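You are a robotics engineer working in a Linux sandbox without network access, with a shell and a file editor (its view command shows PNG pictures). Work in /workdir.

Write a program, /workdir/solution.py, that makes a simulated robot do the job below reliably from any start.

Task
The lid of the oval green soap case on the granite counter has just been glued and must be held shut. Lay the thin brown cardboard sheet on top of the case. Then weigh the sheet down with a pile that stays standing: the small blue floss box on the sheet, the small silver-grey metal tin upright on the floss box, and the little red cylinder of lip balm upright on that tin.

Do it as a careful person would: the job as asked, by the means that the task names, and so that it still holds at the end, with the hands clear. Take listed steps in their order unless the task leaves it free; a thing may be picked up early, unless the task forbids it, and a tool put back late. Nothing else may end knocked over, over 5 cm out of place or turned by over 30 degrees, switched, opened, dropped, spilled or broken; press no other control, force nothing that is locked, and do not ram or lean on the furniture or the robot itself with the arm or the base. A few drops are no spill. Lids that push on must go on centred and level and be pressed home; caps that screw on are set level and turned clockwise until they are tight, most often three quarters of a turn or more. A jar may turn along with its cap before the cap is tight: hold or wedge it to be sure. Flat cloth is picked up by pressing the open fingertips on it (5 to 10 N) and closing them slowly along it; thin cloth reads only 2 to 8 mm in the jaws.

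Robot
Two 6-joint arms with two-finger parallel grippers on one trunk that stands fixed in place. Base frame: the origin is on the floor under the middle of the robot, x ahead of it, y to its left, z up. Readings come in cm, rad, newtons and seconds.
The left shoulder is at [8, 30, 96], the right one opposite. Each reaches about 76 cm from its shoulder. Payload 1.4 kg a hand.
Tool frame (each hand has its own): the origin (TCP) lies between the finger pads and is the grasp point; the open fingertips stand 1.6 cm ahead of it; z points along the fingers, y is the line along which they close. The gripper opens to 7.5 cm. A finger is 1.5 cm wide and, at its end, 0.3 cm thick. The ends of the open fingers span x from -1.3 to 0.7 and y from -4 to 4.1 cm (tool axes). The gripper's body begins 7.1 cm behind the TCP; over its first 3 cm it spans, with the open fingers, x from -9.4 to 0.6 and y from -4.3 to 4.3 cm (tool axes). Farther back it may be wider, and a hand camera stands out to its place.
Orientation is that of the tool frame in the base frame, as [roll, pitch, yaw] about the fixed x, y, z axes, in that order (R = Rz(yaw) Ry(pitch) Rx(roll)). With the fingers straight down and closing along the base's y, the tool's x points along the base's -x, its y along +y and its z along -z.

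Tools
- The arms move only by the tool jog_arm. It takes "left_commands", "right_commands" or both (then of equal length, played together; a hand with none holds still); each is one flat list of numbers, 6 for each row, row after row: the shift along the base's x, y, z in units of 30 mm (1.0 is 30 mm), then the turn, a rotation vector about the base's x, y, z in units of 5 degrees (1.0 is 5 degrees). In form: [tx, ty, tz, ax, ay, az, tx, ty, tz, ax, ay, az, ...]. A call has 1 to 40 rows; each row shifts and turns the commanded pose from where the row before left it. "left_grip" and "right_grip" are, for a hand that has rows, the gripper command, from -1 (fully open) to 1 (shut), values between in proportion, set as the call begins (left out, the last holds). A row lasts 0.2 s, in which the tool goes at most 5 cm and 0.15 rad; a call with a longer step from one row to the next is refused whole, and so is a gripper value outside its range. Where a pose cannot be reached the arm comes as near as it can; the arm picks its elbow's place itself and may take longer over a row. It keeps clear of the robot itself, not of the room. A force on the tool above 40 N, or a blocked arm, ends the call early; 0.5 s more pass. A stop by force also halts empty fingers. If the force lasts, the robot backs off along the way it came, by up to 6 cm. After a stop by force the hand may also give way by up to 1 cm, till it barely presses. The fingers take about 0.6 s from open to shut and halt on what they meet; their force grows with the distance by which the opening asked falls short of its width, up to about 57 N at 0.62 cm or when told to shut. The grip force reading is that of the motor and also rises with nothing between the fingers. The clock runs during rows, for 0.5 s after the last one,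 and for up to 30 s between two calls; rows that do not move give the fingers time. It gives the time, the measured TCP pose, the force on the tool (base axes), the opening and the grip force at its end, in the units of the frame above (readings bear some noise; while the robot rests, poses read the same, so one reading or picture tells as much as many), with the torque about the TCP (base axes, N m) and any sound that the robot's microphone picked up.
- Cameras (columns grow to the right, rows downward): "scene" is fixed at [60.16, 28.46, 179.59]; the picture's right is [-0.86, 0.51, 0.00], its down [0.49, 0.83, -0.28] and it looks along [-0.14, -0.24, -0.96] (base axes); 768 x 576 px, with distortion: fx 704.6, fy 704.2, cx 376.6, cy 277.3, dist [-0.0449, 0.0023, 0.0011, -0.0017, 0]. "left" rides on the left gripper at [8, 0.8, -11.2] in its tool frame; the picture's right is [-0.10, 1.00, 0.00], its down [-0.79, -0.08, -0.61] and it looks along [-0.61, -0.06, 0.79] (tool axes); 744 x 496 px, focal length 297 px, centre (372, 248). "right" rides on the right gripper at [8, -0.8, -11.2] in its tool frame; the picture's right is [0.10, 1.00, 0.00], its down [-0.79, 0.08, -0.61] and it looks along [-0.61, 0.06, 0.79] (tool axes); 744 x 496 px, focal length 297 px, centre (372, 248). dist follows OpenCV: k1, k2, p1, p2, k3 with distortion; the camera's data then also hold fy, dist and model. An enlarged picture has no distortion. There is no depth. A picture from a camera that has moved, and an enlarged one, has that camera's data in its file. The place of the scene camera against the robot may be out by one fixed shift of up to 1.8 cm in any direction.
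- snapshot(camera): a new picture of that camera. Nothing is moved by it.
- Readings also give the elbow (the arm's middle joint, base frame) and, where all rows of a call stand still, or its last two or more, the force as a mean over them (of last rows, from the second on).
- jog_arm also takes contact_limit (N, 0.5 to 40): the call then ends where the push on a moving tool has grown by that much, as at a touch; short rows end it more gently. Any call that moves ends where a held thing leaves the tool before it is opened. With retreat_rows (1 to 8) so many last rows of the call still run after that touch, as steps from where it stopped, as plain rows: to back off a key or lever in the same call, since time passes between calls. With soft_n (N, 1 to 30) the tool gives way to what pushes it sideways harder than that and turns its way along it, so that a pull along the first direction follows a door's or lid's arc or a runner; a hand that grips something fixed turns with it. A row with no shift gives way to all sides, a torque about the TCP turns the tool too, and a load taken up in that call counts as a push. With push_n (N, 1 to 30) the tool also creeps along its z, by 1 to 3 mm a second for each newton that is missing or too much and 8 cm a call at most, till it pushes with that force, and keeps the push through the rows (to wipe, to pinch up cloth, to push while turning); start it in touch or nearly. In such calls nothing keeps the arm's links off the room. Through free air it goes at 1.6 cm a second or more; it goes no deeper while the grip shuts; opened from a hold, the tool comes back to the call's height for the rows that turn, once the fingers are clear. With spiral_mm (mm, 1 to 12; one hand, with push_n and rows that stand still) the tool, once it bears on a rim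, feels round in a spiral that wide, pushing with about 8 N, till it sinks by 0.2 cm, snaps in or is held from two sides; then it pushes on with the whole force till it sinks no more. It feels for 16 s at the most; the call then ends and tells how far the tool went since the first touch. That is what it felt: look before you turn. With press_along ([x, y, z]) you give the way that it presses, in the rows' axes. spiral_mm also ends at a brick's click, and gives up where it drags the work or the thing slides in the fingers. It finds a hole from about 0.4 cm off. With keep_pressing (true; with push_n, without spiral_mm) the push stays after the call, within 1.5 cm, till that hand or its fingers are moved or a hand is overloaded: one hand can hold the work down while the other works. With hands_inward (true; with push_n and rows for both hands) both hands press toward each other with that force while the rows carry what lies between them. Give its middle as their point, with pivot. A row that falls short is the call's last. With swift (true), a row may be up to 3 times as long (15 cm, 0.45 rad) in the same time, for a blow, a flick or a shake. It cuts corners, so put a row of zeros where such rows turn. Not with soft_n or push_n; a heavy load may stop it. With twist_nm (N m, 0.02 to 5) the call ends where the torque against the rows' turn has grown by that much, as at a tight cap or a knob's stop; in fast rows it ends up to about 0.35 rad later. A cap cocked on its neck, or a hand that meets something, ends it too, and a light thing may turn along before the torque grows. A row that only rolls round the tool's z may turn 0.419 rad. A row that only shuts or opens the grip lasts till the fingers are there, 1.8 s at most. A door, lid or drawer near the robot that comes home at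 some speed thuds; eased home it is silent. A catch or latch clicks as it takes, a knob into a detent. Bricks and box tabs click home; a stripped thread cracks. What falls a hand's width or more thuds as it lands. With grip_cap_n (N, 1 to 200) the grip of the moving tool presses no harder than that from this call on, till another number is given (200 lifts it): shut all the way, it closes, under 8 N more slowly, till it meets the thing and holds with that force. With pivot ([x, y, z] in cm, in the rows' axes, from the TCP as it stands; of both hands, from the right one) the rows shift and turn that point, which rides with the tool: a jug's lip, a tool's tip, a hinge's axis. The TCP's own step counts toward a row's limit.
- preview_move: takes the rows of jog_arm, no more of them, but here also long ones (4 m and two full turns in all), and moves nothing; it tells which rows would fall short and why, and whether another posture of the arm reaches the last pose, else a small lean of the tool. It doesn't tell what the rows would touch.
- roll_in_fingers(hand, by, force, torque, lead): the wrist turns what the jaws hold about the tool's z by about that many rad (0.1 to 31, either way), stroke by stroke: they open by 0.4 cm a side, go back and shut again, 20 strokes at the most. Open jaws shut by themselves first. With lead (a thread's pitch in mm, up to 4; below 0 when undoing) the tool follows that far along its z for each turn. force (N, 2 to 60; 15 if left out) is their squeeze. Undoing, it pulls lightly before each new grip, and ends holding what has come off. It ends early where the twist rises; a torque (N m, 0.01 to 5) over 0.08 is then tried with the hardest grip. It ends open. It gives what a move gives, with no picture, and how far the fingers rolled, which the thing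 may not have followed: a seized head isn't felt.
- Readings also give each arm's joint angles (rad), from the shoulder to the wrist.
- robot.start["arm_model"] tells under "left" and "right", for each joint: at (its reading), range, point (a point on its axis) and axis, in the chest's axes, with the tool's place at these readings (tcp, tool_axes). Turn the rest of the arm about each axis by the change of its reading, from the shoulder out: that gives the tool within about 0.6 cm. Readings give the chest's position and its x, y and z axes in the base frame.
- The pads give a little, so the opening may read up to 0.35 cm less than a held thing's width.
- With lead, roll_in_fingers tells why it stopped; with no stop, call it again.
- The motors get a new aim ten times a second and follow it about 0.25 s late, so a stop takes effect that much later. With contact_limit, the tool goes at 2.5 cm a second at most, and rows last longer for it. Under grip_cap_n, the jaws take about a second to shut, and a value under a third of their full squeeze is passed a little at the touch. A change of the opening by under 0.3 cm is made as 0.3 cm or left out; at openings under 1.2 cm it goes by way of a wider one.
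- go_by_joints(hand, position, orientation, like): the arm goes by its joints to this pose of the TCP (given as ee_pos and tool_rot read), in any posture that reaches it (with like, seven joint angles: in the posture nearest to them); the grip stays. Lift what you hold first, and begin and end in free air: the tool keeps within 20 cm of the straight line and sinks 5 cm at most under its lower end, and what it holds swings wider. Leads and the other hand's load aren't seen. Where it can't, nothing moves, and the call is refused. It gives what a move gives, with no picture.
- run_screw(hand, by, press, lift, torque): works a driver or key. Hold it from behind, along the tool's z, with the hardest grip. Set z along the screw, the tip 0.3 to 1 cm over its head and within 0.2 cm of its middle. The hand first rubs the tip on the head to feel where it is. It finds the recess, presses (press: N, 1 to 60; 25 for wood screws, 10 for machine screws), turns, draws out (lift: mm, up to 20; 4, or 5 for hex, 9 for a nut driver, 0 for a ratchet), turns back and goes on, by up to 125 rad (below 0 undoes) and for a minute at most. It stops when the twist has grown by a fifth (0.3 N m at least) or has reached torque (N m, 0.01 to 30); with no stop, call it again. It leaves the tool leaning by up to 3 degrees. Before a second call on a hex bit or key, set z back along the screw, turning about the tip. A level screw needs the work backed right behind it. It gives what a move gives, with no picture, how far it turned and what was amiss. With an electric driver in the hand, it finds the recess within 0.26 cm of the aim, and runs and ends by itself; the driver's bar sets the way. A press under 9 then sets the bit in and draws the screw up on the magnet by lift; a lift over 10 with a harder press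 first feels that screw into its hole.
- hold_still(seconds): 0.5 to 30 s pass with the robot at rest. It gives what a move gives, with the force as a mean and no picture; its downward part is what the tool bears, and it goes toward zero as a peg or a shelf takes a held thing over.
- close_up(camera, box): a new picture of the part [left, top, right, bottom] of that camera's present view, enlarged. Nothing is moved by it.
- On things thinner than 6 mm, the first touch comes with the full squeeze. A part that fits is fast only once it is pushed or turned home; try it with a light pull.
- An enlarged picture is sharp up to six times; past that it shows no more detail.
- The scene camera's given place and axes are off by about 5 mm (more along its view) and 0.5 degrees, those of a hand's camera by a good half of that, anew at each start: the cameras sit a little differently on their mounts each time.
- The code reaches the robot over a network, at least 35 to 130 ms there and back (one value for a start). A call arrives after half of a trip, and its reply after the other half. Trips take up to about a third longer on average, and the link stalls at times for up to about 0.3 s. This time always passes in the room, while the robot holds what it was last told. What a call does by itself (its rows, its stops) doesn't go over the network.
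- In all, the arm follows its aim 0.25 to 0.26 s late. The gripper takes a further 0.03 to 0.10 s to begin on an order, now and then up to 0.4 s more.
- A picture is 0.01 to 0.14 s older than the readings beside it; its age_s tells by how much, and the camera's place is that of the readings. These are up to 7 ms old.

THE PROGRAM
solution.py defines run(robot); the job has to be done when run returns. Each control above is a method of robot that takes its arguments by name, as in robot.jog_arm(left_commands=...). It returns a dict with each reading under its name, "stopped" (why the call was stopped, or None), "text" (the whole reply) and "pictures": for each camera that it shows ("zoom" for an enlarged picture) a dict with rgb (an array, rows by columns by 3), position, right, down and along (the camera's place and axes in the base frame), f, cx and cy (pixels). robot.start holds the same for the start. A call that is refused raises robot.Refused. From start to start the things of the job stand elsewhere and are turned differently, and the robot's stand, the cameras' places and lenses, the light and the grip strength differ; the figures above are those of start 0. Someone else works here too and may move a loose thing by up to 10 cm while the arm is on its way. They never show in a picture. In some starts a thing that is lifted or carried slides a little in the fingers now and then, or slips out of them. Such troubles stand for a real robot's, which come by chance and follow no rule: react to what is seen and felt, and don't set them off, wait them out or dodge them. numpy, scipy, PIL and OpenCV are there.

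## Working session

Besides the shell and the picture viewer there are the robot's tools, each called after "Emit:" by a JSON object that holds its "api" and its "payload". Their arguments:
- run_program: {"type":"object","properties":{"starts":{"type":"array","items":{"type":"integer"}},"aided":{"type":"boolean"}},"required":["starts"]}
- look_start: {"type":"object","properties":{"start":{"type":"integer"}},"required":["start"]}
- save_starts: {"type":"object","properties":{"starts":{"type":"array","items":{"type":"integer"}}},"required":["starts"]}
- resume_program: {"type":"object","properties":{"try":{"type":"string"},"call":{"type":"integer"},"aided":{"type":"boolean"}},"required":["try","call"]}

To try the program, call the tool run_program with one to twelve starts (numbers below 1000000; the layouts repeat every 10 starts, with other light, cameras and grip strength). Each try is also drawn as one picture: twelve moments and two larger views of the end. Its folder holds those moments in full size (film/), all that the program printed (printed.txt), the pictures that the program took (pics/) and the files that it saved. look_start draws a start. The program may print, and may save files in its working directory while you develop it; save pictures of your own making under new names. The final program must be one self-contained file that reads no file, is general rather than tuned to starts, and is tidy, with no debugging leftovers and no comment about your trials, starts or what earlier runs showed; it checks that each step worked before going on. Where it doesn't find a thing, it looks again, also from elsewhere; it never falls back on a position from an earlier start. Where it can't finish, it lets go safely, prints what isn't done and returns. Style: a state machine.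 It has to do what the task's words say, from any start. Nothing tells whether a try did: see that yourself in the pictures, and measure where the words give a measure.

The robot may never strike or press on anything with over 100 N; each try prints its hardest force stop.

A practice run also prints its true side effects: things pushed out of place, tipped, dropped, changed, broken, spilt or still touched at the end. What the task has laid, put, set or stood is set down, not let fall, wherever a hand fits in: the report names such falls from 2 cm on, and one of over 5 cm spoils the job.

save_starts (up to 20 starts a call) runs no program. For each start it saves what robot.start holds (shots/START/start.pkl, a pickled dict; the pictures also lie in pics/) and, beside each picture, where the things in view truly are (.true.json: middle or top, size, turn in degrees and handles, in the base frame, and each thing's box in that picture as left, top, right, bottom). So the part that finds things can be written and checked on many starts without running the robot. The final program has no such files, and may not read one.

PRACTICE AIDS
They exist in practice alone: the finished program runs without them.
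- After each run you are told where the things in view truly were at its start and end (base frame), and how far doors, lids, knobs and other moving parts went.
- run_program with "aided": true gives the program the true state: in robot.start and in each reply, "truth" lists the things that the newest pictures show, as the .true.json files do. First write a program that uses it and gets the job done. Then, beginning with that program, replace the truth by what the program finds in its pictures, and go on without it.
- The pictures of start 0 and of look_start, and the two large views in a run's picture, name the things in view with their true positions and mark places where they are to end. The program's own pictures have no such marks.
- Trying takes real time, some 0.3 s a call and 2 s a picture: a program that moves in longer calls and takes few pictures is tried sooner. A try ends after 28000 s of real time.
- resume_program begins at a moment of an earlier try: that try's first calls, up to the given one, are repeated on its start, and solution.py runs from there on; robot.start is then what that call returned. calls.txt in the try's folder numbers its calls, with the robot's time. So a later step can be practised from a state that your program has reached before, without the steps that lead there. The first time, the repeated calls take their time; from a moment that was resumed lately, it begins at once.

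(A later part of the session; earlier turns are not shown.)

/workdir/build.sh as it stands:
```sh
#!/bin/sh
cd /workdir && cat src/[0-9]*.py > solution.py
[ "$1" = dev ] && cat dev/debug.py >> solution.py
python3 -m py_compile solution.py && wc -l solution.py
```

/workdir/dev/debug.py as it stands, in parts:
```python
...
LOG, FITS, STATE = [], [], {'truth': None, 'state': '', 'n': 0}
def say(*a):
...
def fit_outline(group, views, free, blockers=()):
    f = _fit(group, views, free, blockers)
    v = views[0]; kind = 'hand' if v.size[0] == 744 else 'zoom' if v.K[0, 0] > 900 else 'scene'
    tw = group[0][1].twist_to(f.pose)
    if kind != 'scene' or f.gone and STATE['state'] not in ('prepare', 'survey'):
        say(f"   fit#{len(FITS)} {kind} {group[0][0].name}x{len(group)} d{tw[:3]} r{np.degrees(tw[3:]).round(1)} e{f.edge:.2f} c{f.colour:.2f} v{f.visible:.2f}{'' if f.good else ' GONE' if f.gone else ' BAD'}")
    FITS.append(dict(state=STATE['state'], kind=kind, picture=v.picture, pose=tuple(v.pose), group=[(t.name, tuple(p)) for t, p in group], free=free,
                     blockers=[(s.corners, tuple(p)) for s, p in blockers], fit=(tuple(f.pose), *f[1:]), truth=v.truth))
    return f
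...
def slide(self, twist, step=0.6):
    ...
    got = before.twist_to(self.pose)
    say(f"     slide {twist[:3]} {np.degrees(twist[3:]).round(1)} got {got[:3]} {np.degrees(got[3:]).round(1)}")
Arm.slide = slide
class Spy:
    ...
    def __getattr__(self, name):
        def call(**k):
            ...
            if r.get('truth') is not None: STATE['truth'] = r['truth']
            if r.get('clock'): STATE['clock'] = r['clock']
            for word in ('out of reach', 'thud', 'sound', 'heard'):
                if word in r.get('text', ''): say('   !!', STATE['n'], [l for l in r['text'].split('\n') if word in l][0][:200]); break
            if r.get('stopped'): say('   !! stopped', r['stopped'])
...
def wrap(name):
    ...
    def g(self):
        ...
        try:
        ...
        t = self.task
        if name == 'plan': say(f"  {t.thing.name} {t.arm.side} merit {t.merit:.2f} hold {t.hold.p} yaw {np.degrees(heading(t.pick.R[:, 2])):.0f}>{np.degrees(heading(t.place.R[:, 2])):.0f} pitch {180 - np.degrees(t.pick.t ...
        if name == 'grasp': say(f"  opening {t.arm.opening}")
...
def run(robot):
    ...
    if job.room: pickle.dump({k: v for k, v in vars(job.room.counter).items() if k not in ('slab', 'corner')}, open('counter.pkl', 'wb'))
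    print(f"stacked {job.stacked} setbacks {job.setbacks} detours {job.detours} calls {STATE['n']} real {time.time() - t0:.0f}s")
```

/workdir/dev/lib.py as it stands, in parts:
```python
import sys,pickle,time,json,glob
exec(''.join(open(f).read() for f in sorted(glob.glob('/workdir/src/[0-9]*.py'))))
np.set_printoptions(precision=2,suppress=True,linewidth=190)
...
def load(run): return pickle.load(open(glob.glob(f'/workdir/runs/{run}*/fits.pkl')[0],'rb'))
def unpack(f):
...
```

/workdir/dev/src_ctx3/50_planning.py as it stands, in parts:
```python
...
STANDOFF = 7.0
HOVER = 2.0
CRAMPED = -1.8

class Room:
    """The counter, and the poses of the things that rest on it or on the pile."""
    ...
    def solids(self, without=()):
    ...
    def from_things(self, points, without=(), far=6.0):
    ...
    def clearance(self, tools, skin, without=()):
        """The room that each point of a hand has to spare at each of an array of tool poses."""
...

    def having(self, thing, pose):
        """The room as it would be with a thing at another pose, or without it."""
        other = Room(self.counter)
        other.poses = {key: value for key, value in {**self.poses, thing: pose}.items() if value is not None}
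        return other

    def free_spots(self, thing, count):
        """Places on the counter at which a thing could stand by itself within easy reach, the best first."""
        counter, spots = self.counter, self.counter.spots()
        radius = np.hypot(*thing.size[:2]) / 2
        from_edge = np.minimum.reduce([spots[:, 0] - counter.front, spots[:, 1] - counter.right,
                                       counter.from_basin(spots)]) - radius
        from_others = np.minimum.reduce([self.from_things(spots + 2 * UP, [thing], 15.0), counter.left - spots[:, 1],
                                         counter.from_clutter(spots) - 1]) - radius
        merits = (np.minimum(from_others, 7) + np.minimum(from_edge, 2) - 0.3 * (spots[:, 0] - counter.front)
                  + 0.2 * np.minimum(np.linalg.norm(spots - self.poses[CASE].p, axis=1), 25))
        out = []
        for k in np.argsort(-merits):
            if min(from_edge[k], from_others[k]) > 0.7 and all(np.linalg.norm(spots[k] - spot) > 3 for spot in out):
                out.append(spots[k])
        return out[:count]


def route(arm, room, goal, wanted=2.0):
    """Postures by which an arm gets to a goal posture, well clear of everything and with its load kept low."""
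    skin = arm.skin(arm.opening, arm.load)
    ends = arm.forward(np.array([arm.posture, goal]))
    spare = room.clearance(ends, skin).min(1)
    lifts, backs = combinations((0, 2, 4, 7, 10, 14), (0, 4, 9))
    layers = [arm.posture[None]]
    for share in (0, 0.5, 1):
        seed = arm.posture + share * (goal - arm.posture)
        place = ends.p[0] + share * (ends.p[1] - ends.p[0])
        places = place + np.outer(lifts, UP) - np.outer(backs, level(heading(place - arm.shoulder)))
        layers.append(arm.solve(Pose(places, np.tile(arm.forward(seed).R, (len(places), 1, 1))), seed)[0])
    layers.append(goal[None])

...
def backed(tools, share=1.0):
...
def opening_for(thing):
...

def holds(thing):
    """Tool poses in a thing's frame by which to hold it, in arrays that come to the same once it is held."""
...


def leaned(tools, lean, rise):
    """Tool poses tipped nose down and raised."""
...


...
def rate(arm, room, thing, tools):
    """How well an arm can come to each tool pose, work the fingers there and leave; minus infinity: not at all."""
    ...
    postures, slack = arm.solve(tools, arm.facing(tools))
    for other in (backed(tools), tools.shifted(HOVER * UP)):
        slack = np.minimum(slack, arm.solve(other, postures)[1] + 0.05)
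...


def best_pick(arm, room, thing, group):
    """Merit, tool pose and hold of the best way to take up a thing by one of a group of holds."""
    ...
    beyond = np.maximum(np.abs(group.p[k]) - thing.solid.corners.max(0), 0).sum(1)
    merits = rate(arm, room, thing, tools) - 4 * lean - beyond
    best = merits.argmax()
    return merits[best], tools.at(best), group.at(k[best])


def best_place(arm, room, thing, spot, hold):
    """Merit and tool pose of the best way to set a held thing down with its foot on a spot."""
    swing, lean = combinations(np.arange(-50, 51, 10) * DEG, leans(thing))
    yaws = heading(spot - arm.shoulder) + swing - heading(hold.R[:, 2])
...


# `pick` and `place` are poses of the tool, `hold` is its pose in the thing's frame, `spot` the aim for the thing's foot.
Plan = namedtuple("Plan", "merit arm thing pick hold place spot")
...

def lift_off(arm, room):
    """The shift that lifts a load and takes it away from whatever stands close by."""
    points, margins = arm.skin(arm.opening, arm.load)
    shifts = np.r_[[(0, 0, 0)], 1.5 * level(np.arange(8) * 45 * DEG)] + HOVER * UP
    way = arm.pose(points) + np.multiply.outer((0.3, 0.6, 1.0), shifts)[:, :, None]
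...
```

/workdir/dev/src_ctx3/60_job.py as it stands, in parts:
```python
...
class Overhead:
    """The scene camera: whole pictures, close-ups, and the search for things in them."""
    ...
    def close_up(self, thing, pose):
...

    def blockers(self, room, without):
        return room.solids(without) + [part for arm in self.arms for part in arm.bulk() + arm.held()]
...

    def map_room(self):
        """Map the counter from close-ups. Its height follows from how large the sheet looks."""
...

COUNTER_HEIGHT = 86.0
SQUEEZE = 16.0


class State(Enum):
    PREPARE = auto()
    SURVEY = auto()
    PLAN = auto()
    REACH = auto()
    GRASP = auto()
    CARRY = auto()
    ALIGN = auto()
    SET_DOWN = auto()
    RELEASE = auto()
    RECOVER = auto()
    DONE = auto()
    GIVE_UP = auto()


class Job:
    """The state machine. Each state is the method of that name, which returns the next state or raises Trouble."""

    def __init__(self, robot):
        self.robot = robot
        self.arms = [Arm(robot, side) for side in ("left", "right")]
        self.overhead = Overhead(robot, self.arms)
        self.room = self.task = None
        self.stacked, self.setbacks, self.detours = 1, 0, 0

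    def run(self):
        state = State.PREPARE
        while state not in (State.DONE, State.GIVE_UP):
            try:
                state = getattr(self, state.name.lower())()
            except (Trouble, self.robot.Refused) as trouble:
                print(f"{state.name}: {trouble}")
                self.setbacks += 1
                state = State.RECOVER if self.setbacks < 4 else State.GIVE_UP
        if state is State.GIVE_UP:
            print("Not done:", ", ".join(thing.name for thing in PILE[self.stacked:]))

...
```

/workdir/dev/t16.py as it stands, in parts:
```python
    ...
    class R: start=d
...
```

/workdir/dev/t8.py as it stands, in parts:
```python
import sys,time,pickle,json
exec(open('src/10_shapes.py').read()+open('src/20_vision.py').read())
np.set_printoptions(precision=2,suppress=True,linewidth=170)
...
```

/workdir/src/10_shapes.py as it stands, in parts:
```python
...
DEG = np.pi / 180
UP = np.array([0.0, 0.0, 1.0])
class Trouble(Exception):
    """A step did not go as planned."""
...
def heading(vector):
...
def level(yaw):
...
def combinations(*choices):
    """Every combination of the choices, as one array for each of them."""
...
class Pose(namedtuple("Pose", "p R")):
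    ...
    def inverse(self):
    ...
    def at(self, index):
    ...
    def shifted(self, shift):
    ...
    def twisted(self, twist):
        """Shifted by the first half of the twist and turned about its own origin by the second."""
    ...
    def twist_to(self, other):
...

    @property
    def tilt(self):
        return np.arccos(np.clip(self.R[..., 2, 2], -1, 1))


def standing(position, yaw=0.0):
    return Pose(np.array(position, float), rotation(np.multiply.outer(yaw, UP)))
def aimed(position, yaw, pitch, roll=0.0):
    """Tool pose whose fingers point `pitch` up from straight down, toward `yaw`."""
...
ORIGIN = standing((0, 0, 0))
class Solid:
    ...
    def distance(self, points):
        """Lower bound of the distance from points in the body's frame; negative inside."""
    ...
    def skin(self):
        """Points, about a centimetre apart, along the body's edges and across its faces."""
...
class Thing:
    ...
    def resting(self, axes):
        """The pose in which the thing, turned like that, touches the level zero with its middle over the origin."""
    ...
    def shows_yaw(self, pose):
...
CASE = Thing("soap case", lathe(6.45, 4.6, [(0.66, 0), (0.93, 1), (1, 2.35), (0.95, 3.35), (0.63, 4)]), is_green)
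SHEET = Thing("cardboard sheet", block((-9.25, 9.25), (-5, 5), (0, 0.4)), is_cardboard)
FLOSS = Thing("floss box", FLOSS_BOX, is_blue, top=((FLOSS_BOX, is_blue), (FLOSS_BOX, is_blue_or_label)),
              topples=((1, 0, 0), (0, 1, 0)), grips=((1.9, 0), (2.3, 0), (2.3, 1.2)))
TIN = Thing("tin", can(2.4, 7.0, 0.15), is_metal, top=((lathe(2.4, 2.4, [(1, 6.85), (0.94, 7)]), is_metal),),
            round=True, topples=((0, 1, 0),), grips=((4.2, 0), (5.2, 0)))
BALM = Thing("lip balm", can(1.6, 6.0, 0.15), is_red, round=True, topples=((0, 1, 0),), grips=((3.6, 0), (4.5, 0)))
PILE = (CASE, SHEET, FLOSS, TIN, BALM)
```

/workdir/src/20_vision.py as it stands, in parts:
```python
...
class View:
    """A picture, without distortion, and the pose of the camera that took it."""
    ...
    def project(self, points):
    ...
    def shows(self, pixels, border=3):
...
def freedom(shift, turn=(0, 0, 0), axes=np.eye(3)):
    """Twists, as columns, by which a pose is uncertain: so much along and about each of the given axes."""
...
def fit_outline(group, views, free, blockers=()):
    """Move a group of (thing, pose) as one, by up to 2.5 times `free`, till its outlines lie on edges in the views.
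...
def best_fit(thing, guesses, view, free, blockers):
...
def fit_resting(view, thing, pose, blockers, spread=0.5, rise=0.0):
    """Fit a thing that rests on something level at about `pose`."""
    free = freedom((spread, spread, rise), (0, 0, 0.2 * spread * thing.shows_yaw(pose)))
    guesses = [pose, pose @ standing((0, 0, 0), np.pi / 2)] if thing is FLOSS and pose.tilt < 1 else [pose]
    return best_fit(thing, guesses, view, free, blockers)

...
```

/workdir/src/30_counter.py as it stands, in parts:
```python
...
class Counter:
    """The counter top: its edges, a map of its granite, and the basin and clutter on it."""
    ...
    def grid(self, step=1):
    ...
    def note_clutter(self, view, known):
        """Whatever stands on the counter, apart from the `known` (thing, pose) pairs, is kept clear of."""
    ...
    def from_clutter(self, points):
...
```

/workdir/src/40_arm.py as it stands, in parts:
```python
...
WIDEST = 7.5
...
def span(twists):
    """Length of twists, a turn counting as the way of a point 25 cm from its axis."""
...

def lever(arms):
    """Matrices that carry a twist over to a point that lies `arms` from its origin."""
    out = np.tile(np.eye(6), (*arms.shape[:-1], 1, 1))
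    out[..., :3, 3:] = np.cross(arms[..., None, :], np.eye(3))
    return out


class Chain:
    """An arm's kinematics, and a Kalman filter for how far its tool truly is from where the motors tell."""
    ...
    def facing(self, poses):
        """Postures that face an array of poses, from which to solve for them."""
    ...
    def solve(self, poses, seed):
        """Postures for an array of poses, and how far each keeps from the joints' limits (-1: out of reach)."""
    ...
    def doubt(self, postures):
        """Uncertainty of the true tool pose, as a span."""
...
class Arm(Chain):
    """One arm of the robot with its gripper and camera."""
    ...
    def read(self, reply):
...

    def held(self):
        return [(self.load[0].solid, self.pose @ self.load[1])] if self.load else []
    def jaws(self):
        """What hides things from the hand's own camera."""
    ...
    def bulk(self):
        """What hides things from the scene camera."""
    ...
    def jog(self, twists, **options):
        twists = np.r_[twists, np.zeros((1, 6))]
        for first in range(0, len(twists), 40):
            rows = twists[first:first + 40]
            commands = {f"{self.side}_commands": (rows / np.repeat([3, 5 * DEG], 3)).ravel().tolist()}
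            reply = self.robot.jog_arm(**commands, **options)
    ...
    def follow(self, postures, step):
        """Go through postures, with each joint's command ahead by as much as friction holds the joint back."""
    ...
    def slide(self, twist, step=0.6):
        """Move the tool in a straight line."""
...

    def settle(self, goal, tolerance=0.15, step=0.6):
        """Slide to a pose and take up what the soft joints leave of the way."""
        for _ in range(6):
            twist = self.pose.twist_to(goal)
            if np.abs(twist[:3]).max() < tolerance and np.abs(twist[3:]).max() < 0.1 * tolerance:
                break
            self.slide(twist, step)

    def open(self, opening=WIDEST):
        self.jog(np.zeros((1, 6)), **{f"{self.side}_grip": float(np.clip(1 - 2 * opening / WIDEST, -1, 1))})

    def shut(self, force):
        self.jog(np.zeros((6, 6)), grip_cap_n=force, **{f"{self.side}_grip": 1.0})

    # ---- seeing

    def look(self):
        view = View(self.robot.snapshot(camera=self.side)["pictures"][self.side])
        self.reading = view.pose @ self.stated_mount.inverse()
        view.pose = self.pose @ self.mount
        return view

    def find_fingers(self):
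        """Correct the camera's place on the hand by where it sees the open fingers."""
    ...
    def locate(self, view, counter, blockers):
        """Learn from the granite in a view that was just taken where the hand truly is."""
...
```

```bash
cd /workdir && cat > dev/ed.py <<'E'
def sub(path, old, new):
    path='/workdir/src/'+path if '/' not in path else path
    s=open(path).read(); assert s.count(old)==1, (path, s.count(old), old[:80]); open(path,'w').write(s.replace(old,new))
def cut(path, start, stop, new):
    path='/workdir/src/'+path if '/' not in path else path
    s=open(path).read(); assert s.count(start)==1,(path,s.count(start),start); i=s.index(start); j=s.index(stop,i+1) if stop else len(s)
    open(path,'w').write(s[:i]+new+s[j:])
S,V,C,A,P,J='10_shapes.py','20_vision.py','30_counter.py','40_arm.py','50_planning.py','60_job.py'
E
python3 - <<'E'
exec(open('/workdir/dev/ed.py').read())
LEV='''def lever(arms):
    """Matrices that carry a twist over to a point that lies `arms` from its origin."""
    out = np.tile(np.eye(6), (*arms.shape[:-1], 1, 1))
    out[..., :3, 3:] = np.cross(arms[..., None, :], np.eye(3))
    return out


'''
sub(A,LEV,'')
sub(S,'def standing(position',LEV+'def standing(position')
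sub(V,'''    free = freedom((spread, spread, rise), (0, 0, 0.2 * spread * thing.shows_yaw(pose)))
''','''    free = freedom((spread, spread, rise), (0, 0, 0.2 * spread * thing.shows_yaw(pose)))
    free = lever(pose.p - pose(thing.solid.middle)) @ free
''')
sub(A,'''        twists = np.r_[twists, np.zeros((1, 6))]
''','''        twists = np.r_[twists, np.zeros((1, 6))]
        pieces = 1 + (span(twists) / 3.5).astype(int)
        twists = np.repeat(twists / pieces[:, None], pieces, axis=0)
''')
cut(A,'    def settle(','    def open(','''    def settle(self, goal, tolerance=0.15, step=0.6):
        """Slide to a pose and take up what the soft joints leave of the way."""
        for _ in range(4):
            twist = self.pose.twist_to(goal)
            if np.abs(twist[:3]).max() < tolerance and np.abs(twist[3:]).max() < 0.1 * tolerance:
                return
            self.slide(twist, step)
        if np.linalg.norm(goal.p - self.pose.p) > 0.7:
            raise Trouble(f"the {self.side} hand is held up")

    def lower(self, goal):
        """Sink to just under a pose, or till the tool stays behind because its load is borne."""
        stalls = 0
        for _ in range(10):
            twist, height = self.pose.twist_to(goal), self.pose.p[2]
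            if stalls == 2 or twist[2] > 0.2:
                return
            steer = 0.6 * (twist[2] < -0.5 and not stalls)
            self.slide(np.r_[steer * twist[:2], 0.5 * twist[2] - 0.25, steer * twist[3:]], 0.3)
            stalls = stalls + 1 if height - self.pose.p[2] < 0.1 else 0

''')
sub(A,'''    def held(self):''','''    @property
    def empty(self):
        return self.load is None or self.opening < 0.5 * min(self.load[0].size) - 0.1

    def held(self):''')

# ---- planning
sub(P,'HOVER = 2.0\n','HOVER = 3.0\n')
cut(P,'    def having(','    def free_spots(','''    def having(self, thing, pose):
        """The room as it would be with a thing at another pose, or without it."""
        other = Room(self.counter)
        other.poses = {key: value for key, value in {**self.poses, thing: pose}.items() if value is not None}
        return other

    def top_of(self, thing):
        return self.poses[thing](thing.size[2] * UP)

    def bears(self, support):
        """Whether something rests on a thing."""
        feet = np.array([np.r_[pose(thing.solid.middle)[:2], pose(thing.solid.corners)[:, 2].min() - 0.2]
                         for thing, pose in self.poses.items()])
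        return np.any(support.solid.distance(self.poses[support].inverse()(feet)) < 0.1 * (feet[:, 2] > self.counter.z))

    def stacked(self):
        """How many things of the pile, from the case up, stand as they should."""
        for count, (support, thing) in enumerate(zip(PILE, PILE[1:]), 1):
            if support not in self.poses or thing not in self.poses or self.poses[thing].tilt > 0.1:
                return count
            offset = self.poses[thing].p - self.top_of(support)
            if np.hypot(*offset[:2]) > 1.2 or abs(offset[2]) > 0.5:
                return count
        return len(PILE)

    def spots(self):
        """Places, close together, at which something may have come to rest: on the counter or on another thing."""
        spots = [self.counter.spots()]
        for thing, pose in self.poses.items():
            if pose.tilt < 0.1:
                xs, ys = combinations(*(np.arange(0.6 - half, half, 0.6) for half in thing.size[:2] / 2))
                spots.append(pose(np.c_[xs, ys, np.full(len(xs), thing.size[2])]))
        spots = np.concatenate(spots)
        return spots[self.from_things(spots + 0.25 * UP) > 0]

''')
cut(P,'def holds(thing):','def leaned(','''def holds(thing, toppled):
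    """Tool poses in a thing's frame by which to hold it, in arrays that come to the same once it is held."""
    if thing is SHEET:
        half_x, half_y, half_z = thing.size / 2
        edges = [((x, -half_y, half_z), 90 * DEG) for x in (-7.5, -5, 0, 5, 7.5)] + [((-half_x, 0, half_z), 0.0)]
        ends, backs = combinations((0, np.pi), (0.0, 0.3, 0.6))
        for (place, inward), skew, roll in product(edges, (-20, -10, 0, 10, 20), (-90, 90)):
            tools = aimed(place - np.outer(backs, level(inward)), inward + skew * DEG + 0 * ends, 90 * DEG, roll * DEG)
            yield standing((0, 0, 0), ends) @ tools
    else:
        yaws = np.arange(0, 360, 10 if thing.round else 90) * DEG
        for (height, back), pitch in product(thing.grips, np.arange(20, 86, 5) * DEG):
            yield aimed(height * UP - back * level(yaws), yaws, pitch)


''')
sub(P,'''    merits = rate(arm, room, thing, tools) - 4 * lean
    return merits.max(), tools.at(merits.argmax())
''','''    merits = rate(arm, room, thing, tools) - 4 * lean
    merits[room.from_things((tools @ hold.inverse())(thing.solid.skin) + 0.5 * UP, [thing]).min(1) < 0] = -np.inf
    return merits.max(), tools.at(merits.argmax())
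''')
cut(P,'# `pick` and `place` are','def lift_off(','''# `pick` is the tool's pose at which a thing is taken, `goal` the thing's pose when it has come to its `spot`.
Plan = namedtuple("Plan", "merit arm thing pick goal spot")
NO_PLAN = Plan(-np.inf, *[None] * 5)


def plan_move(arms, room, thing, spot):
    """The best plan to bring a thing to a spot."""
    best = NO_PLAN
    if room.bears(thing):
        return best
    for arm, group in product(arms, list(holds(thing, room.poses[thing].tilt > 1))):
        merit, pick, hold = best_pick(arm, room, thing, group)
        if thing is not SHEET:
            merit -= 0.6 * abs(np.pi - hold.tilt - 50 * DEG) + 0.2 * np.hypot(*hold.p[:2]) + hold.p[2] / thing.size[2]
            merit += 0.6
        if merit > best.merit:
            place_merit, place = best_place(arm, room, thing, spot, hold)
            if merit + place_merit > best.merit:
                best = Plan(merit + place_merit, arm, thing, pick, place @ hold.inverse(), spot)
    return best


def plan_step(arms, room, thing, spot, movable, cramped):
    """A plan to bring a thing to its spot or, if that is too cramped, to set one of the `movable` things aside first."""
    chosen = plan_move(arms, room, thing, spot)
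    best = chosen.merit
    for mover in movable if best <= cramped else ():
        if mover is thing or plan_move(arms, room.having(mover, None), thing, spot).merit > best + 0.6:
            for aside in room.free_spots(mover, 8):
                first = plan_move(arms, room, mover, aside)
                if 0.5 * first.merit - 0.6 > best:
                    merit = 0.5 * first.merit + plan_move(arms, room.having(mover, first.goal), thing, spot).merit - 0.4
                    if merit > best:
                        best, chosen = merit, first
    return chosen


def plan_landing(arm, room, spots):
    """A plan for a load: upright on the first of the spots that allows it, else aside, if need be as it hangs."""
    thing, seat = arm.load
    asides = room.free_spots(thing, 8)
    as_it_hangs = thing.resting((arm.pose @ seat).R)
    for rest, spot in [*product([ORIGIN], spots + asides), *product([as_it_hangs], asides)]:
        merit, place = best_place(arm, room, thing, spot, rest @ seat.inverse())
        if merit > -np.inf:
            return Plan(merit, arm, thing, None, place @ seat, spot)
    raise Trouble(f"there is no place for the {thing.name}")


''')
sub(P,'(tools @ hold.inverse())(thing.solid.skin)','(tools @ seat)(thing.solid.skin)')
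sub(P,'''def best_place(arm, room, thing, spot, hold):
    """Merit and tool pose of the best way to set a held thing down with its foot on a spot."""
''','''def best_place(arm, room, thing, spot, seat, rest=ORIGIN):
    """Merit and tool pose of the best way to set a thing, which sits in the tool at `seat`, down on a spot."""
    hold = rest @ seat.inverse()
''')
sub(P,'best_place(arm, room, thing, spot, hold)','best_place(arm, room, thing, spot, hold.inverse())')
sub(P,'best_place(arm, room, thing, spot, rest @ seat.inverse())','best_place(arm, room, thing, spot, seat, rest)')
sub(P,'tools.shifted(HOVER * UP)):','tools.shifted(2 * UP)):')
sub(P,'''1.5 * level(np.arange(8) * 45 * DEG)] + HOVER * UP''','''1.5 * level(np.arange(8) * 45 * DEG)] + 2 * UP''')
sub(P,'def route(arm, room, goal, wanted=2.0):','def route(arm, room, goal, wanted=2.5):')
sub(P,'''counter.from_clutter(spots) - 1]) - radius''','''counter.from_clutter(spots) - 1]) - radius''')

# ---- job
cut(J,'    def blockers(self, room','    def map_room(','''    def blockers(self, room, thing):
        return room.solids([thing]) + [part for arm in self.arms for part in arm.bulk() + arm.held()]

    def glance(self, room, thing):
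        """The fit, in the last whole picture, of a thing at its known place."""
        return fit_resting(self.whole, thing, room.poses[thing], self.blockers(room, thing))

    def check(self, room, thing, pose, rise=0.0):
        """The fit, in a close-up, of a thing that rests at about `pose`."""
        return fit_resting(self.close_up(thing, pose), thing, pose, self.blockers(room, thing), rise=rise)

    def search(self, room, thing, rise=0.0):
        """The pose of a thing, wherever and however it rests, or None."""
        views, fits, blockers = [], [], self.blockers(room, thing)
        for rough in search(self.whole, thing, room.spots(), blockers)[:5]:
            view = next((view for view in views if view.shows(view.project(rough.pose(thing.solid.corners))).all()), None)
            if view is None and any(fit.good for fit in fits):
                continue
            if view is None:
                views.append(view := self.close_up(thing, rough.pose))
            fits.append(fit_resting(view, thing, rough.pose, blockers, rise=rise))
        fits = [fit for fit in fits if fit.good]
        return max(fits, key=lambda fit: fit.merit).pose if fits else None

''')
cut(J,'COUNTER_HEIGHT = 86.0',None,'''COUNTER_HEIGHT = 86.0
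SQUEEZE = 16.0
MOST_SETBACKS = 12
MOST_GRASPS = 16


class State(Enum):
    UNFOLD = auto()
    MAP = auto()
    CALIBRATE = auto()
    SURVEY = auto()
    SEARCH = auto()
    PLAN = auto()
    REACH = auto()
    GRASP = auto()
    CARRY = auto()
    ALIGN = auto()
    SET_DOWN = auto()
    RELEASE = auto()
    RECOVER = auto()
    GIVE_UP = auto()
    DONE = auto()


class Job:
    """The state machine. Each state is the method of that name, which returns the next state or raises Trouble."""

    def __init__(self, robot):
        self.robot = robot
        self.arms = [Arm(robot, side) for side in ("left", "right")]
        self.overhead = Overhead(robot, self.arms)
        self.room, self.task, self.restart = None, NO_PLAN, State.UNFOLD
        self.first_seen, self.screened = {}, set()
        self.setbacks = self.grasps = self.detours = 0

    def run(self):
        state = State.UNFOLD
        while state is not State.DONE:
            try:
                state = getattr(self, state.name.lower())()
            except (Trouble, self.robot.Refused) as trouble:
                print(f"{state.name}: {trouble}")
                self.setbacks += 1
                state = State.RECOVER if self.setbacks < MOST_SETBACKS else State.GIVE_UP

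    # ---- moving

    def travel(self, arm, goal, exact=True):
        """Bring the tool through free air to a pose, or, if that need not be exact, as near as it comes."""
        postures, slack = arm.solve(goal.at(None), arm.facing(goal.at(None)))
        if exact and slack[0] < 0:
            raise Trouble(f"the {arm.side} arm can't reach there")
        arm.follow(route(arm, self.room, postures[0]), 1.5 if arm.load else 2.5)

    def rest_posture(self, arm):
        rest = aimed([arm.shoulder * [1, 1, 0] + (18, 0, COUNTER_HEIGHT + 16)], [0.0], 30 * DEG)
        return arm.solve(rest, arm.facing(rest))[0][0]

    def parked(self, arm):
        return np.abs(arm.posture - self.rest_posture(arm)).max() < 0.2

    def park(self, arm):
        if not arm.load and not self.parked(arm):
            arm.follow(route(arm, self.room, self.rest_posture(arm)), 2.5)

    def lookouts(self, arm):
        """Postures, high over the counter's front, from which a hand's camera sees much of the granite."""
        counter, side = self.room.counter, np.sign(arm.shoulder[1])
        xs, ys, swings, pitches, rolls = combinations((-6, 0, 6), (4, 12, 20, 30, 40), (-20, 0, 20), (35, 55),
                                                      (-40, 0, 40, 90 * side))
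        places = np.c_[counter.front + xs, counter.right + ys, np.full(len(xs), counter.z + 17)]
        tools = aimed(places, heading(places - arm.shoulder) + swings * DEG, pitches * DEG, rolls * DEG)
        postures, slack = arm.solve(tools, arm.facing(tools))
        clear = self.room.clearance(tools, arm.skin(WIDEST)).min(1)
        granite = counter.grid(25)[counter.granite[::25, ::25] > 0]
        seen = (tools @ arm.mount).inverse()(granite)
        x, y, depth = np.moveaxis(seen, -1, 0)
        shown = ((np.abs(x) < 1.1 * depth) & (-y < 0.75 * depth) & (y < 0.1 * depth) & (depth < 45)).sum(1)
        return postures[(slack > 0.15) & (clear > 4.5) & (shown > 50)]

    def look_from(self, arm, posture):
        arm.follow(route(arm, self.room, posture, wanted=4.5), 2.5)
        return self.look(arm)

    # ---- seeing

    def look(self, arm):
        """A picture from a hand, whose true pose is learnt from it where it shows the granite."""
        view = arm.look()
        arm.locate(view, self.room.counter, self.room.solids())
        return view

    def missing(self):
        held = [arm.load[0] for arm in self.arms if arm.load]
        return [thing for thing in PILE if thing not in self.room.poses and thing not in held]

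    def note(self, thing, pose):
        """Take down where a thing is, or that this isn't known. What has been identified is no longer clutter."""
        self.room = self.room.having(thing, pose)
        if pose is not None and thing not in self.first_seen:
            self.first_seen[thing] = pose
            self.room.counter.note_clutter(self.overhead.whole, self.first_seen.items())

    def find_things(self):
        """Check the known places from the top down, and search for whatever isn't there."""
        self.overhead.look()
        self.screened.clear()
        for thing in reversed(PILE):
            if thing in self.room.poses and not self.room.bears(thing):
                fit = self.overhead.check(self.room, thing, self.room.poses[thing])
                if fit.good or fit.visible > 0.5:
                    self.note(thing, fit.pose if fit.good else None)
        for thing in self.missing():
            self.note(thing, self.overhead.search(self.room, thing))

    def sight(self, arm, view, things):
        """Fit a group of resting things in a hand's view; the fit is that of the first."""
        group = [(thing, self.room.poses[thing]) for thing in things]
        thing, pose = group[0]
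        free = freedom((0.4, 0.4, 0.2), (0, 0, 0.03 * (len(things) == 1 and thing.shows_yaw(pose))))
        return fit_outline(group, [view], free, self.room.solids(things) + arm.jaws() + arm.held())

    def watch(self, view):
        """The things' fits in the working hand's view, after making sure that none of them has been moved."""
        self.overhead.look()
        near = {thing: self.sight(self.task.arm, view, [thing]) for thing in self.room.poses}
        for thing in near.keys() - self.screened:
            above = self.overhead.glance(self.room, thing)
            moved = np.linalg.norm(above.pose.p - self.room.poses[thing].p) > 0.8
            if (above.gone or near[thing].gone or moved and above.good) and not near[thing].good and (moved or not above.good):
                raise Trouble(f"the {thing.name} is no longer where it was")
        return near

    def aim(self):
        """Correct the planned grip by where the hand's camera sees the thing; whether it does."""
        thing = self.task.thing
        fit = self.watch(self.look(self.task.arm))[thing]
        if fit.good and thing is not SHEET:
            self.task = self.task._replace(pick=fit.pose @ self.room.poses[thing].inverse() @ self.task.pick)
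            self.room.poses[thing] = fit.pose
        return fit.good or thing is SHEET

    def check_load(self):
        """A view from the working hand, by which is seen how its load sits in the fingers by now."""
        arm = self.task.arm
        view, (thing, seat) = self.look(arm), arm.load
        if arm.empty:
            raise Trouble(f"the {thing.name} is not in the fingers")
        tool = arm.pose
        pose = tool @ seat
        if thing is SHEET:
            seen_in = self.overhead.close_up(thing, pose)
            blockers = [part for other in self.arms for part in other.bulk()]
            free, slips = freedom((0.5, 0, 0.5), (0, 0.05, 0), tool.R), tool.R[:, 2]
        else:
            seen_in, blockers = view, arm.jaws() + self.room.solids()
            free, slips = freedom((0.35, 0.07, 0.35), (0.005, 0.08, 0.005), tool.R), -UP
        carry = lever(pose.p - tool.p)
        fit = best_fit(thing, [pose], seen_in, carry @ free, blockers)
        if not fit.good or fit.edge < 0.7:
            guesses = [tool.twisted(np.r_[way * slips, turn * tool.R[:, 1]]) @ seat
                       for way, turn in product((0, 1.2, 2.4), (0, -0.3, 0.3))]
            other = best_fit(thing, guesses, seen_in, carry @ free, blockers)
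            fit = other if other.merit > fit.merit + 0.05 else fit
        if fit.good:
            arm.load = thing, tool.inverse() @ fit.pose
        return view

    def on_pile(self):
        return self.task.spot[2] > self.room.counter.z + 1

    def target(self):
        """The tool pose, by a new look at the load and the pile, at which the load just rests on its spot."""
        arm, goal = self.task.arm, self.task.goal
        view = self.check_load()
        self.watch(view)
        if self.on_pile() and self.task.thing is not SHEET:
            pile = PILE[:PILE.index(self.task.thing)][:-3:-1]
            fit = self.sight(arm, view, pile)
            if fit.good:
                goal = goal.shifted(fit.pose.p - self.room.poses[pile[0]].p)
        return goal @ arm.load[1].inverse()

    # ---- states

    def unfold(self):
        """Take the arms out of the scene camera's way."""
        for arm in self.arms:
            if arm.pose.p[2] < COUNTER_HEIGHT + 8:
                arm.slide(np.array([-3, 0, 9.5, 0, -10 * DEG, 0]), 2.0)
            arm.follow(np.array([arm.posture, self.rest_posture(arm)]), 2.5)
            arm.find_fingers()
        self.restart = State.MAP
        return State.MAP

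    def map(self):
        self.room = self.overhead.map_room()
        self.note(SHEET, self.room.poses[SHEET])
        self.find_things()
        self.restart = State.CALIBRATE
        return State.CALIBRATE

    def calibrate(self):
        """Look at the granite from wherever a hand's true pose is least known, till it is known everywhere."""
        for arm in self.arms:
            postures = self.lookouts(arm)
            for _ in range(min(9, len(postures) - 1)):
                doubts = arm.doubt(postures)
                if doubts.max() < 0.42:
                    break
                k = np.argmax(doubts + 10 * (np.abs(postures[:, 5]) < 0.5) * (doubts > 2))
                self.look_from(arm, postures[k])
                postures = np.delete(postures, k, 0)
            self.park(arm)
            if not len(postures) or np.median(arm.doubt(postures)) > 0.6:
                raise Trouble(f"the {arm.side} hand can't tell where it is")
        self.restart = State.SURVEY
        return State.SURVEY

    def survey(self):
        for arm in self.arms:
            self.park(arm)
        self.find_things()
        return State.SEARCH if self.missing() else State.PLAN

    def search(self):
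        """Look with the hands' cameras for what the scene camera doesn't show."""
        for arm in (arm for arm in self.arms if not arm.load):
            for posture in np.random.default_rng(self.setbacks).permutation(self.lookouts(arm))[:3]:
                view = self.look_from(arm, posture)
                for thing in self.missing():
                    fits = search(view, thing, self.room.spots(), self.room.solids() + arm.jaws())
                    if fits and fits[0].good:
                        self.note(thing, fits[0].pose)
                        self.screened.add(thing)
                if not self.missing():
                    self.park(arm)
                    return State.PLAN
            self.park(arm)
        raise Trouble("not to be seen: " + ", ".join(thing.name for thing in self.missing()))

    def plan(self):
        stacked = self.room.stacked()
        if stacked == len(PILE):
            return State.DONE
        thing, spot = PILE[stacked], self.room.top_of(PILE[stacked - 1])
        if any(arm.load for arm in self.arms):
            self.task = plan_landing(self.task.arm, self.room, [spot] if thing is self.task.thing else [])
            return State.CARRY
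        if self.grasps == MOST_GRASPS:
            return State.GIVE_UP
        cramped = CRAMPED if thing is not SHEET and self.detours < 3 else -np.inf
        self.task = plan_step(self.arms, self.room, thing, spot, PILE[max(stacked, 2):], cramped)
        if self.task is NO_PLAN:
            raise Trouble(f"no hand can bring the {thing.name} to the pile")
        return State.REACH

    def reach(self):
        """Come before the thing with open fingers, and aim them by the hand's camera."""
        arm = self.task.arm
        arm.open(opening_for(self.task.thing))
        high = backed(self.task.pick)
        self.travel(arm, high.shifted(UP * max(0, self.room.counter.z + 11 - high.p[2])), exact=False)
        self.aim()
        self.travel(arm, backed(self.task.pick))
        seen = self.aim()
        arm.settle(backed(self.task.pick, 0.55), 0.2)
        if not self.aim() and not seen:
            raise Trouble(f"the hand's camera doesn't show the {self.task.thing.name}")
        arm.settle(self.task.pick)
        return State.GRASP

    def grasp(self):
        arm, thing = self.task.arm, self.task.thing
        self.grasps += 1
        self.aim()
        arm.settle(self.task.pick)
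        arm.shut(SQUEEZE)
        pose = self.room.poses.pop(thing)
        arm.load = thing, seated(thing, arm.pose.inverse() @ pose)
        arm.slide(np.r_[lift_off(arm, self.room), 0, 0, 0])
        self.check_load()
        self.task = plan_landing(arm, self.room, [self.task.spot])
        return State.CARRY

    def carry(self):
        arm = self.task.arm
        self.travel(arm, (self.task.goal @ arm.load[1].inverse()).shifted(HOVER * UP), exact=False)
        return State.ALIGN

    def align(self):
        """Bring the load level and close over its spot. If it has slid in the fingers, plan its landing anew."""
        arm = self.task.arm
        for height in (1.6, 1.0, 1.0, 1.0):
            seat = arm.load[1]
            target = self.target()
            if span(seat.twist_to(arm.load[1])) > 2.5:
                self.task = plan_landing(arm, self.room, [self.task.spot])
                return State.CARRY
            miss = arm.pose.twist_to(target)
            if np.hypot(*miss[:2]) < 0.2 and np.hypot(*miss[3:5]) < 1.5 * DEG and miss[2] > -1.3:
                break
            arm.settle(target.shifted(height * UP))
        self.task = self.task._replace(pick=target)
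        return State.SET_DOWN

    def set_down(self):
        arm = self.task.arm
        arm.lower(self.task.pick)
        miss = self.target().p - arm.pose.p
        if np.hypot(*miss[:2]) > 0.9 or miss[2] < -0.7:
            raise Trouble(f"the {self.task.thing.name} has not come down on its spot")
        return State.RELEASE

    def release(self):
        arm = self.task.arm
        thing, seat = arm.load
        pose = arm.pose @ seat
        arm.open(arm.opening + 0.8)
        arm.open(opening_for(thing))
        arm.load = None
        self.note(thing, standing(self.task.spot, heading(pose.R[:, 0])) if pose.tilt < 0.3 else pose)
        self.detours += not self.on_pile()
        arm.slide(arm.pose.twist_to(backed(arm.pose)))
        self.look(arm)
        return State.SURVEY

    def recover(self):
        """Back away from whatever went wrong, and take stock."""
        for arm in self.arms if self.room else ():
            if arm.empty:
                arm.load = None
                arm.open(max(arm.opening, 5.0))
            if arm.load:
                arm.slide(np.r_[2 * UP, 0, 0, 0])
            elif not self.parked(arm):
                arm.slide(arm.pose.twist_to(backed(arm.pose, 0.7).shifted(UP)))
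        return self.restart

    def give_up(self):
        """Set down what is held, take the hands away and tell what isn't done."""
        for arm in self.arms if self.room else ():
            with suppress(Trouble, self.robot.Refused):
                if not arm.empty:
                    self.task = plan_landing(arm, self.room, [])
                    self.carry()
                    arm.lower(self.task.goal @ arm.load[1].inverse())
                    self.release()
                self.park(arm)
        print("Not on the pile:", ", ".join(thing.name for thing in PILE[self.room.stacked() if self.room else 1:]))
        return State.DONE


def run(robot):
    Job(robot).run()

''')
sub(P,'def lift_off(','''def seated(thing, seat):
    """How a thing sits in the tool once the fingers have shut on it: in their middle, a flat one square to them."""
    if thing is SHEET:
        normal = seat.R[:, 2]
        seat = ORIGIN.twisted(np.r_[0, 0, 0, np.cross(normal, (0, np.sign(normal[1]), 0))]) @ seat
    return seat.shifted((0, -seat(thing.solid.middle)[1], 0))


def lift_off(''')
E
sed -i "s/ hold {t.hold.p}//; s/>{np.degrees(heading(t.place.R\[:, 2\])):.0f}//" dev/debug.py; grep -n "name == 'plan'" dev/debug.py
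```

```text
61:        if name == 'plan': say(f"  {t.thing.name} {t.arm.side} merit {t.merit:.2f} yaw {np.degrees(heading(t.pick.R[:, 2])):.0f} pitch {180 - np.degrees(t.pick.tilt):.0f} spot {t.spot}")
```

```bash
cd /workdir && python3 - <<'E'
exec(open('/workdir/dev/ed.py').read())
sub(J,'MOST_GRASPS = 16','MOST_STEPS = 200')
cut(J,'        self.room, self.task, self.restart','    # ---- moving','''        self.room, self.task, self.landing, self.restart = None, NO_PLAN, None, State.UNFOLD
        self.first_seen, self.screened = {}, set()
        self.steps = self.setbacks = self.detours = 0

    def run(self):
        state = State.UNFOLD
        while state is not State.DONE:
            self.steps += 1
            if self.steps > MOST_STEPS or self.setbacks == MOST_SETBACKS:
                state = State.GIVE_UP
            try:
                state = getattr(self, state.name.lower())()
            except (Trouble, self.robot.Refused) as trouble:
                print(f"{state.name}: {trouble}")
                self.setbacks += 1
                state = State.RECOVER

''')
sub(J,'''        if self.grasps == MOST_GRASPS:
            return State.GIVE_UP
''','')
sub(J,'        self.grasps += 1\n','')
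cut(J,'            above = self.overhead.glance(self.room, thing)','                raise Trouble(f"the {thing.name} is no longer','''            fits = near[thing], self.overhead.glance(self.room, thing)
            if any(fit.gone for fit in fits) and not any(fit.good for fit in fits):
''')
sub(J,'''            target = self.target()
            if span''','''            self.landing = self.target()
            if span''')
sub(J,'miss = arm.pose.twist_to(target)','miss = arm.pose.twist_to(self.landing)')
sub(J,'''            arm.settle(target.shifted(height * UP))
        self.task = self.task._replace(pick=target)
''','''            arm.settle(self.landing.shifted(height * UP))
''')
sub(J,'arm.lower(self.task.pick)','arm.lower(self.landing)')
sub(J,'plan_landing(self.task.arm, self.room,','plan_landing(self.task, self.room,')
s=open('/workdir/src/'+J).read().replace('plan_landing(arm, self.room,','plan_landing(self.task, self.room,'); open('/workdir/src/'+J,'w').write(s)
sub(P,'''def plan_landing(arm, room, spots):
    """A plan for a load: upright on the first of the spots that allows it, else aside, if need be as it hangs."""
    thing, seat = arm.load
''','''def plan_landing(plan, room, spots):
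    """A plan renewed for the load as it sits: upright on one of the spots, else aside, if need be as it hangs."""
    arm, (thing, seat) = plan.arm, plan.arm.load
''')
sub(P,'return Plan(merit, arm, thing, None, place @ seat, spot)','return plan._replace(goal=place @ seat, spot=spot)')
cut(J,'    def park(self, arm):','    def lookouts(','''    def park(self, arm):
        """Take an empty hand away, by a wide berth while the place of something isn't known."""
        if not arm.load and not self.parked(arm):
            arm.follow(route(arm, self.room, self.rest_posture(arm), 6.0 if self.missing() else 2.5), 2.5)

''')
cut(J,'    def recover(self):','    def give_up(','''    def recover(self):
        """Back away from whatever went wrong. A load waits over the place that it came from."""
        arm = self.task.arm
        if arm and not self.parked(arm):
            if arm.empty:
                arm.load = None
                arm.open(opening_for(self.task.thing))
            arm.slide(np.r_[2 * UP if arm.load else UP - 0.7 * STANDOFF * arm.pose.R[:, 2], 0, 0, 0])
            self.find_things()
            if arm.load:
                self.travel(arm, self.task.pick.shifted(HOVER * UP), exact=False)
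        return self.restart

''')
# debug wrapper
p='/workdir/dev/debug.py'
sub(p,"if name == 'plan': say(","if name == 'plan' and out is not State.DONE: say(")
sub(p,"spot {t.spot}\")","spot {t.spot} grip {(t.goal.inverse() @ t.goal).p[:0]}{(self.room.poses[t.thing].inverse() @ t.pick).p if t.thing in self.room.poses else ''}\")")
sub(p,'''got {got[:3]} {np.degrees(got[3:]).round(1)}")''','''got {got[:3]} {np.degrees(got[3:]).round(1)} lag {(self.command.p - self.reading.p).round(1)} F{np.round(STATE['reply'][self.side + '_ft_force']).astype(int)}")''')
sub(p,"            if r.get('clock'): STATE['clock'] = r['clock']\n","            if r.get('clock'): STATE['clock'] = r['clock']\n            if 'left_ft_force' in r: STATE['reply'] = r\n")
sub(p,"stacked {job.stacked}","stacked {job.room.stacked() if job.room else 0}")
sub(p,"if kind != 'scene' or f.gone and STATE['state'] not in ('prepare', 'survey'):","if (kind != 'scene' or f.gone and STATE['state'] not in ('map', 'survey', 'recover')) and f.visible > 0.1:")
E
sed -i 's/grip {(t.goal.inverse() @ t.goal).p\[:0\]}/grip /' dev/debug.py; ./build.sh dev; cat dev/t16.py
```

```text
1696 solution.py
import sys,pickle,time,json
exec(''.join(open(f'src/{n}.py').read() for n in('10_shapes','20_vision','30_counter','40_arm','50_planning')))
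np.set_printoptions(precision=1,suppress=True,linewidth=170)
N={'soap case':'soap box','tin':'small tin'}
def desc(t): return f"y{np.degrees(heading(t.R[:,2])):.0f} p{180-np.degrees(t.tilt):.0f}"
for s in map(int,sys.argv[1:]):
    d=pickle.load(open(f'shots/{s}/start.pkl','rb')); T={t['name']:t for t in json.load(open(f'shots/{s}/pics/000_scene.true.json'))['things']}
    class R: start=d
    arms=[Arm(R,h) for h in('left','right')]
    v=View(d['pictures']['scene']); C=Counter([v],86,(28,-25),(100,70)); S=T['cardboard sheet']['centre']
    C.front,C.right,C.left=S[0]-3,S[1]-13.75,S[1]+40; C.corner=standing((C.front,C.right,86)); room=Room(C)
    g=C.grid()[...,:2]-S[:2]; C.clutter=np.maximum(0,np.min([np.linalg.norm(g-c,axis=-1)-r for c,r in(((4.5,38),2.8),((12,38),2.8),((23,35),6))],0))
    for th in PILE:
        t=T[N.get(th.name,th.name)]; room.poses[th]=standing((*t['centre'][:2],86),t['yaw']*DEG)
    spot=room.poses[CASE].p+4*UP; line=f'{s}:'
    for th in PILE[1:]:
        t0=time.time(); p=plan_step(arms,room,th,spot,PILE[max(2,PILE.index(th)):] if th is not SHEET else ())
        if p and p.spot is not spot:
            line+=f' | ASIDE {p.thing.name} {p.arm.side[0]} {p.merit:.1f} {p.spot[:2]-S[:2]}'; room.poses[p.thing]=p.place@p.hold.inverse(); p=plan_move(arms,room,th,spot)
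        t1=time.time()
        if p is None: line+=' | NONE'; break
        a=p.arm; m,pl=best_place(a,room,th,spot,p.hold)
        a.posture=a.solve(aimed([(24,np.sign(a.shoulder[1])*29,102)],[0],30*DEG),a.zero)[0][0]; a.opening=opening_for(th)
        sol=lambda t:a.solve(t.at(None),a.facing(t.at(None)))[0][0]
        r=route(a,room,sol(backed(p.pick))); a.posture=sol(p.pick); a.reading=a.forward(a.posture); a.load=(th,p.hold.inverse()); a.opening=th.size[2 if th is SHEET else 0]; del room.poses[th]
        sh=lift_off(a,room); a.posture=sol(p.pick.shifted(sh)); r=route(a,room,sol(pl.shifted(HOVER*UP))); a.load=None
        line+=f" | {a.side[0]} {p.merit-m:.1f}{m:.1f} {p.hold.p[:2] if th is SHEET else np.r_[p.hold.p[2],np.hypot(*p.hold.p[:2])]} {desc(p.pick)} > {desc(pl)} {t1-t0:.0f}s"
        room.poses[th]=standing(spot,heading((pl@p.hold.inverse()).R[:,0])); spot=spot+UP*th.size[2]
    print(line)
```

```bash
cd /workdir && cat > dev/t8.py <<'E'
exec(open('/workdir/dev/lib.py').read())
N={'soap case':'soap box','tin':'small tin'}
for s in map(int,sys.argv[1:]):
    d=pickle.load(open(f'shots/{s}/start.pkl','rb')); T={t['name']:t for t in json.load(open(f'shots/{s}/pics/000_scene.true.json'))['things']}
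    v=View(d['pictures']['scene']); S_=T['cardboard sheet']['centre']
    room=Room(Counter([v],86,(28,-25),(100,70)))
    line=f'{s}:'; t0=time.time(); e0=None
    for th in (SHEET,CASE,FLOSS,TIN,BALM):
        t=T[N.get(th.name,th.name)]
        fits=search(v,th,room.spots(),room.solids())
        if not fits: line+='| NONE'; continue
        f=fits[0]; e=f.pose.p[:2]-t['centre'][:2]; room.poses[th]=f.pose
        if e0 is None: e0=e
        if np.hypot(*(e-e0))>1 or f.pose.tilt>.1 or not f.good or f.pose.p[2]>86.1: line+=f" | {th.name} {e-e0} z{f.pose.p[2]:.1f} tilt{f.pose.tilt:.1f} e{f.edge:.2f} c{f.colour:.2f} rank {[k for k,g in enumerate(fits) if g.pose.tilt<.1 and np.hypot(*(g.pose.p[:2]-t['centre'][:2]-e0))<1]}"
    print(line,round(time.time()-t0,1),end='; ' if '|' not in line else '\n')
E
python3 dev/t8.py $(seq 0 19) & 
cat > dev/t21.py <<'E'
exec(open('/workdir/dev/lib.py').read())
for run in ('011_start1','011_start8','009_start1'):
  F=load(run)
  for k,f in enumerate(F):
    if f['kind']=='zoom' and f['group'][0][0] in('floss box','tin') and f['fit'][3]>.5:
        g,v,free,bl=unpack(f); th,p=g[0]
        r=fit_resting(v,th,p,bl); print(run,k,th.name,np.round(f['fit'][1:3],2),'->',np.round(r[1:3],2),(r.pose.p-f['fit'][0][0])[:2])
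E
python3 dev/t21.py > /tmp/o21; wait; echo; cat /tmp/o21
```

```text
0: | floss box [-3.39 -0.21] z89.1 tilt1.6 e0.74 c0.90 rank [3] 4.7
1: 2.6; 2: 2.9; 3: | floss box [-0.3  -0.19] z89.1 tilt1.6 e0.56 c0.72 rank [3] 2.5
4: 2.7; 5: 2.9; 6: 2.7; 7: 2.6; 8: | floss box [27.63  6.91] z86.0 tilt0.0 e0.41 c0.48 rank [] 2.2
9: 2.5; 10: 2.4; 11: 2.4; 12: 2.4; 13: | floss box [ 0.34 -0.47] z89.1 tilt1.6 e0.61 c0.69 rank [2] 1.9
14: | floss box [-3.13  0.36] z89.1 tilt1.6 e0.81 c0.91 rank [3] 2.1
15: | floss box [-0.2  -0.56] z89.1 tilt1.6 e0.59 c0.65 rank [2] 2.2
16: | tin [13.19 16.25] z86.0 tilt0.0 e0.63 c0.76 rank [] 2.3
17: 2.5; 18: | floss box [31.89  6.46] z88.9 tilt1.6 e0.41 c0.64 rank [] 2.4
19: | floss box [0.24 0.07] z89.1 tilt1.6 e0.81 c0.91 rank [3] 2.8

011_start1 18 floss box [0.49 0.91] -> [0.71 0.76] [ 0.02 -0.04]
011_start1 22 tin [0.58 1.  ] -> [0.73 1.  ] [-0.08 -0.  ]
011_start1 36 floss box [0.5  0.91] -> [0.74 0.76] [ 0.02 -0.04]
011_start1 40 tin [0.57 1.  ] -> [0.7 1. ] [-0.08  0.  ]
011_start1 128 floss box [0.49 0.91] -> [0.71 0.76] [ 0.02 -0.04]
011_start1 132 tin [0.6 1. ] -> [0.71 1.  ] [-0.08  0.  ]
011_start1 220 floss box [0.5  0.91] -> [0.72 0.76] [ 0.02 -0.04]
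011_start1 224 tin [0.55 1.  ] -> [0.75 1.  ] [-0.08  0.03]
011_start1 322 floss box [0.4  0.91] -> [0.89 0.72] [ 0.11 -0.04]
011_start8 18 floss box [0.49 0.95] -> [0.87 0.73] [-0.1   0.01]
011_start8 22 tin [0.47 1.  ] -> [0.74 1.  ] [-0.09 -0.05]
011_start8 36 floss box [0.49 0.95] -> [0.82 0.73] [-0.1   0.01]
011_start8 40 tin [0.48 1.  ] -> [0.73 1.  ] [-0.1  -0.05]
011_start8 128 floss box [0.49 0.95] -> [0.88 0.73] [-0.1   0.01]
011_start8 132 tin [0.47 1.  ] -> [0.73 1.  ] [-0.09 -0.05]
009_start1 18 floss box [0.49 0.91] -> [0.71 0.76] [ 0.02 -0.04]
009_start1 22 tin [0.57 1.  ] -> [0.72 1.  ] [-0.08  0.  ]
009_start1 36 floss box [0.49 0.91] -> [0.71 0.76] [ 0.02 -0.04]
009_start1 40 tin [0.59 1.  ] -> [0.71 1.  ] [-0.08  0.  ]
009_start1 56 floss box [0.5  0.91] -> [0.69 0.76] [ 0.02 -0.04]
009_start1 60 tin [0.59 1.  ] -> [0.71 1.  ] [-0.08  0.  ]
```

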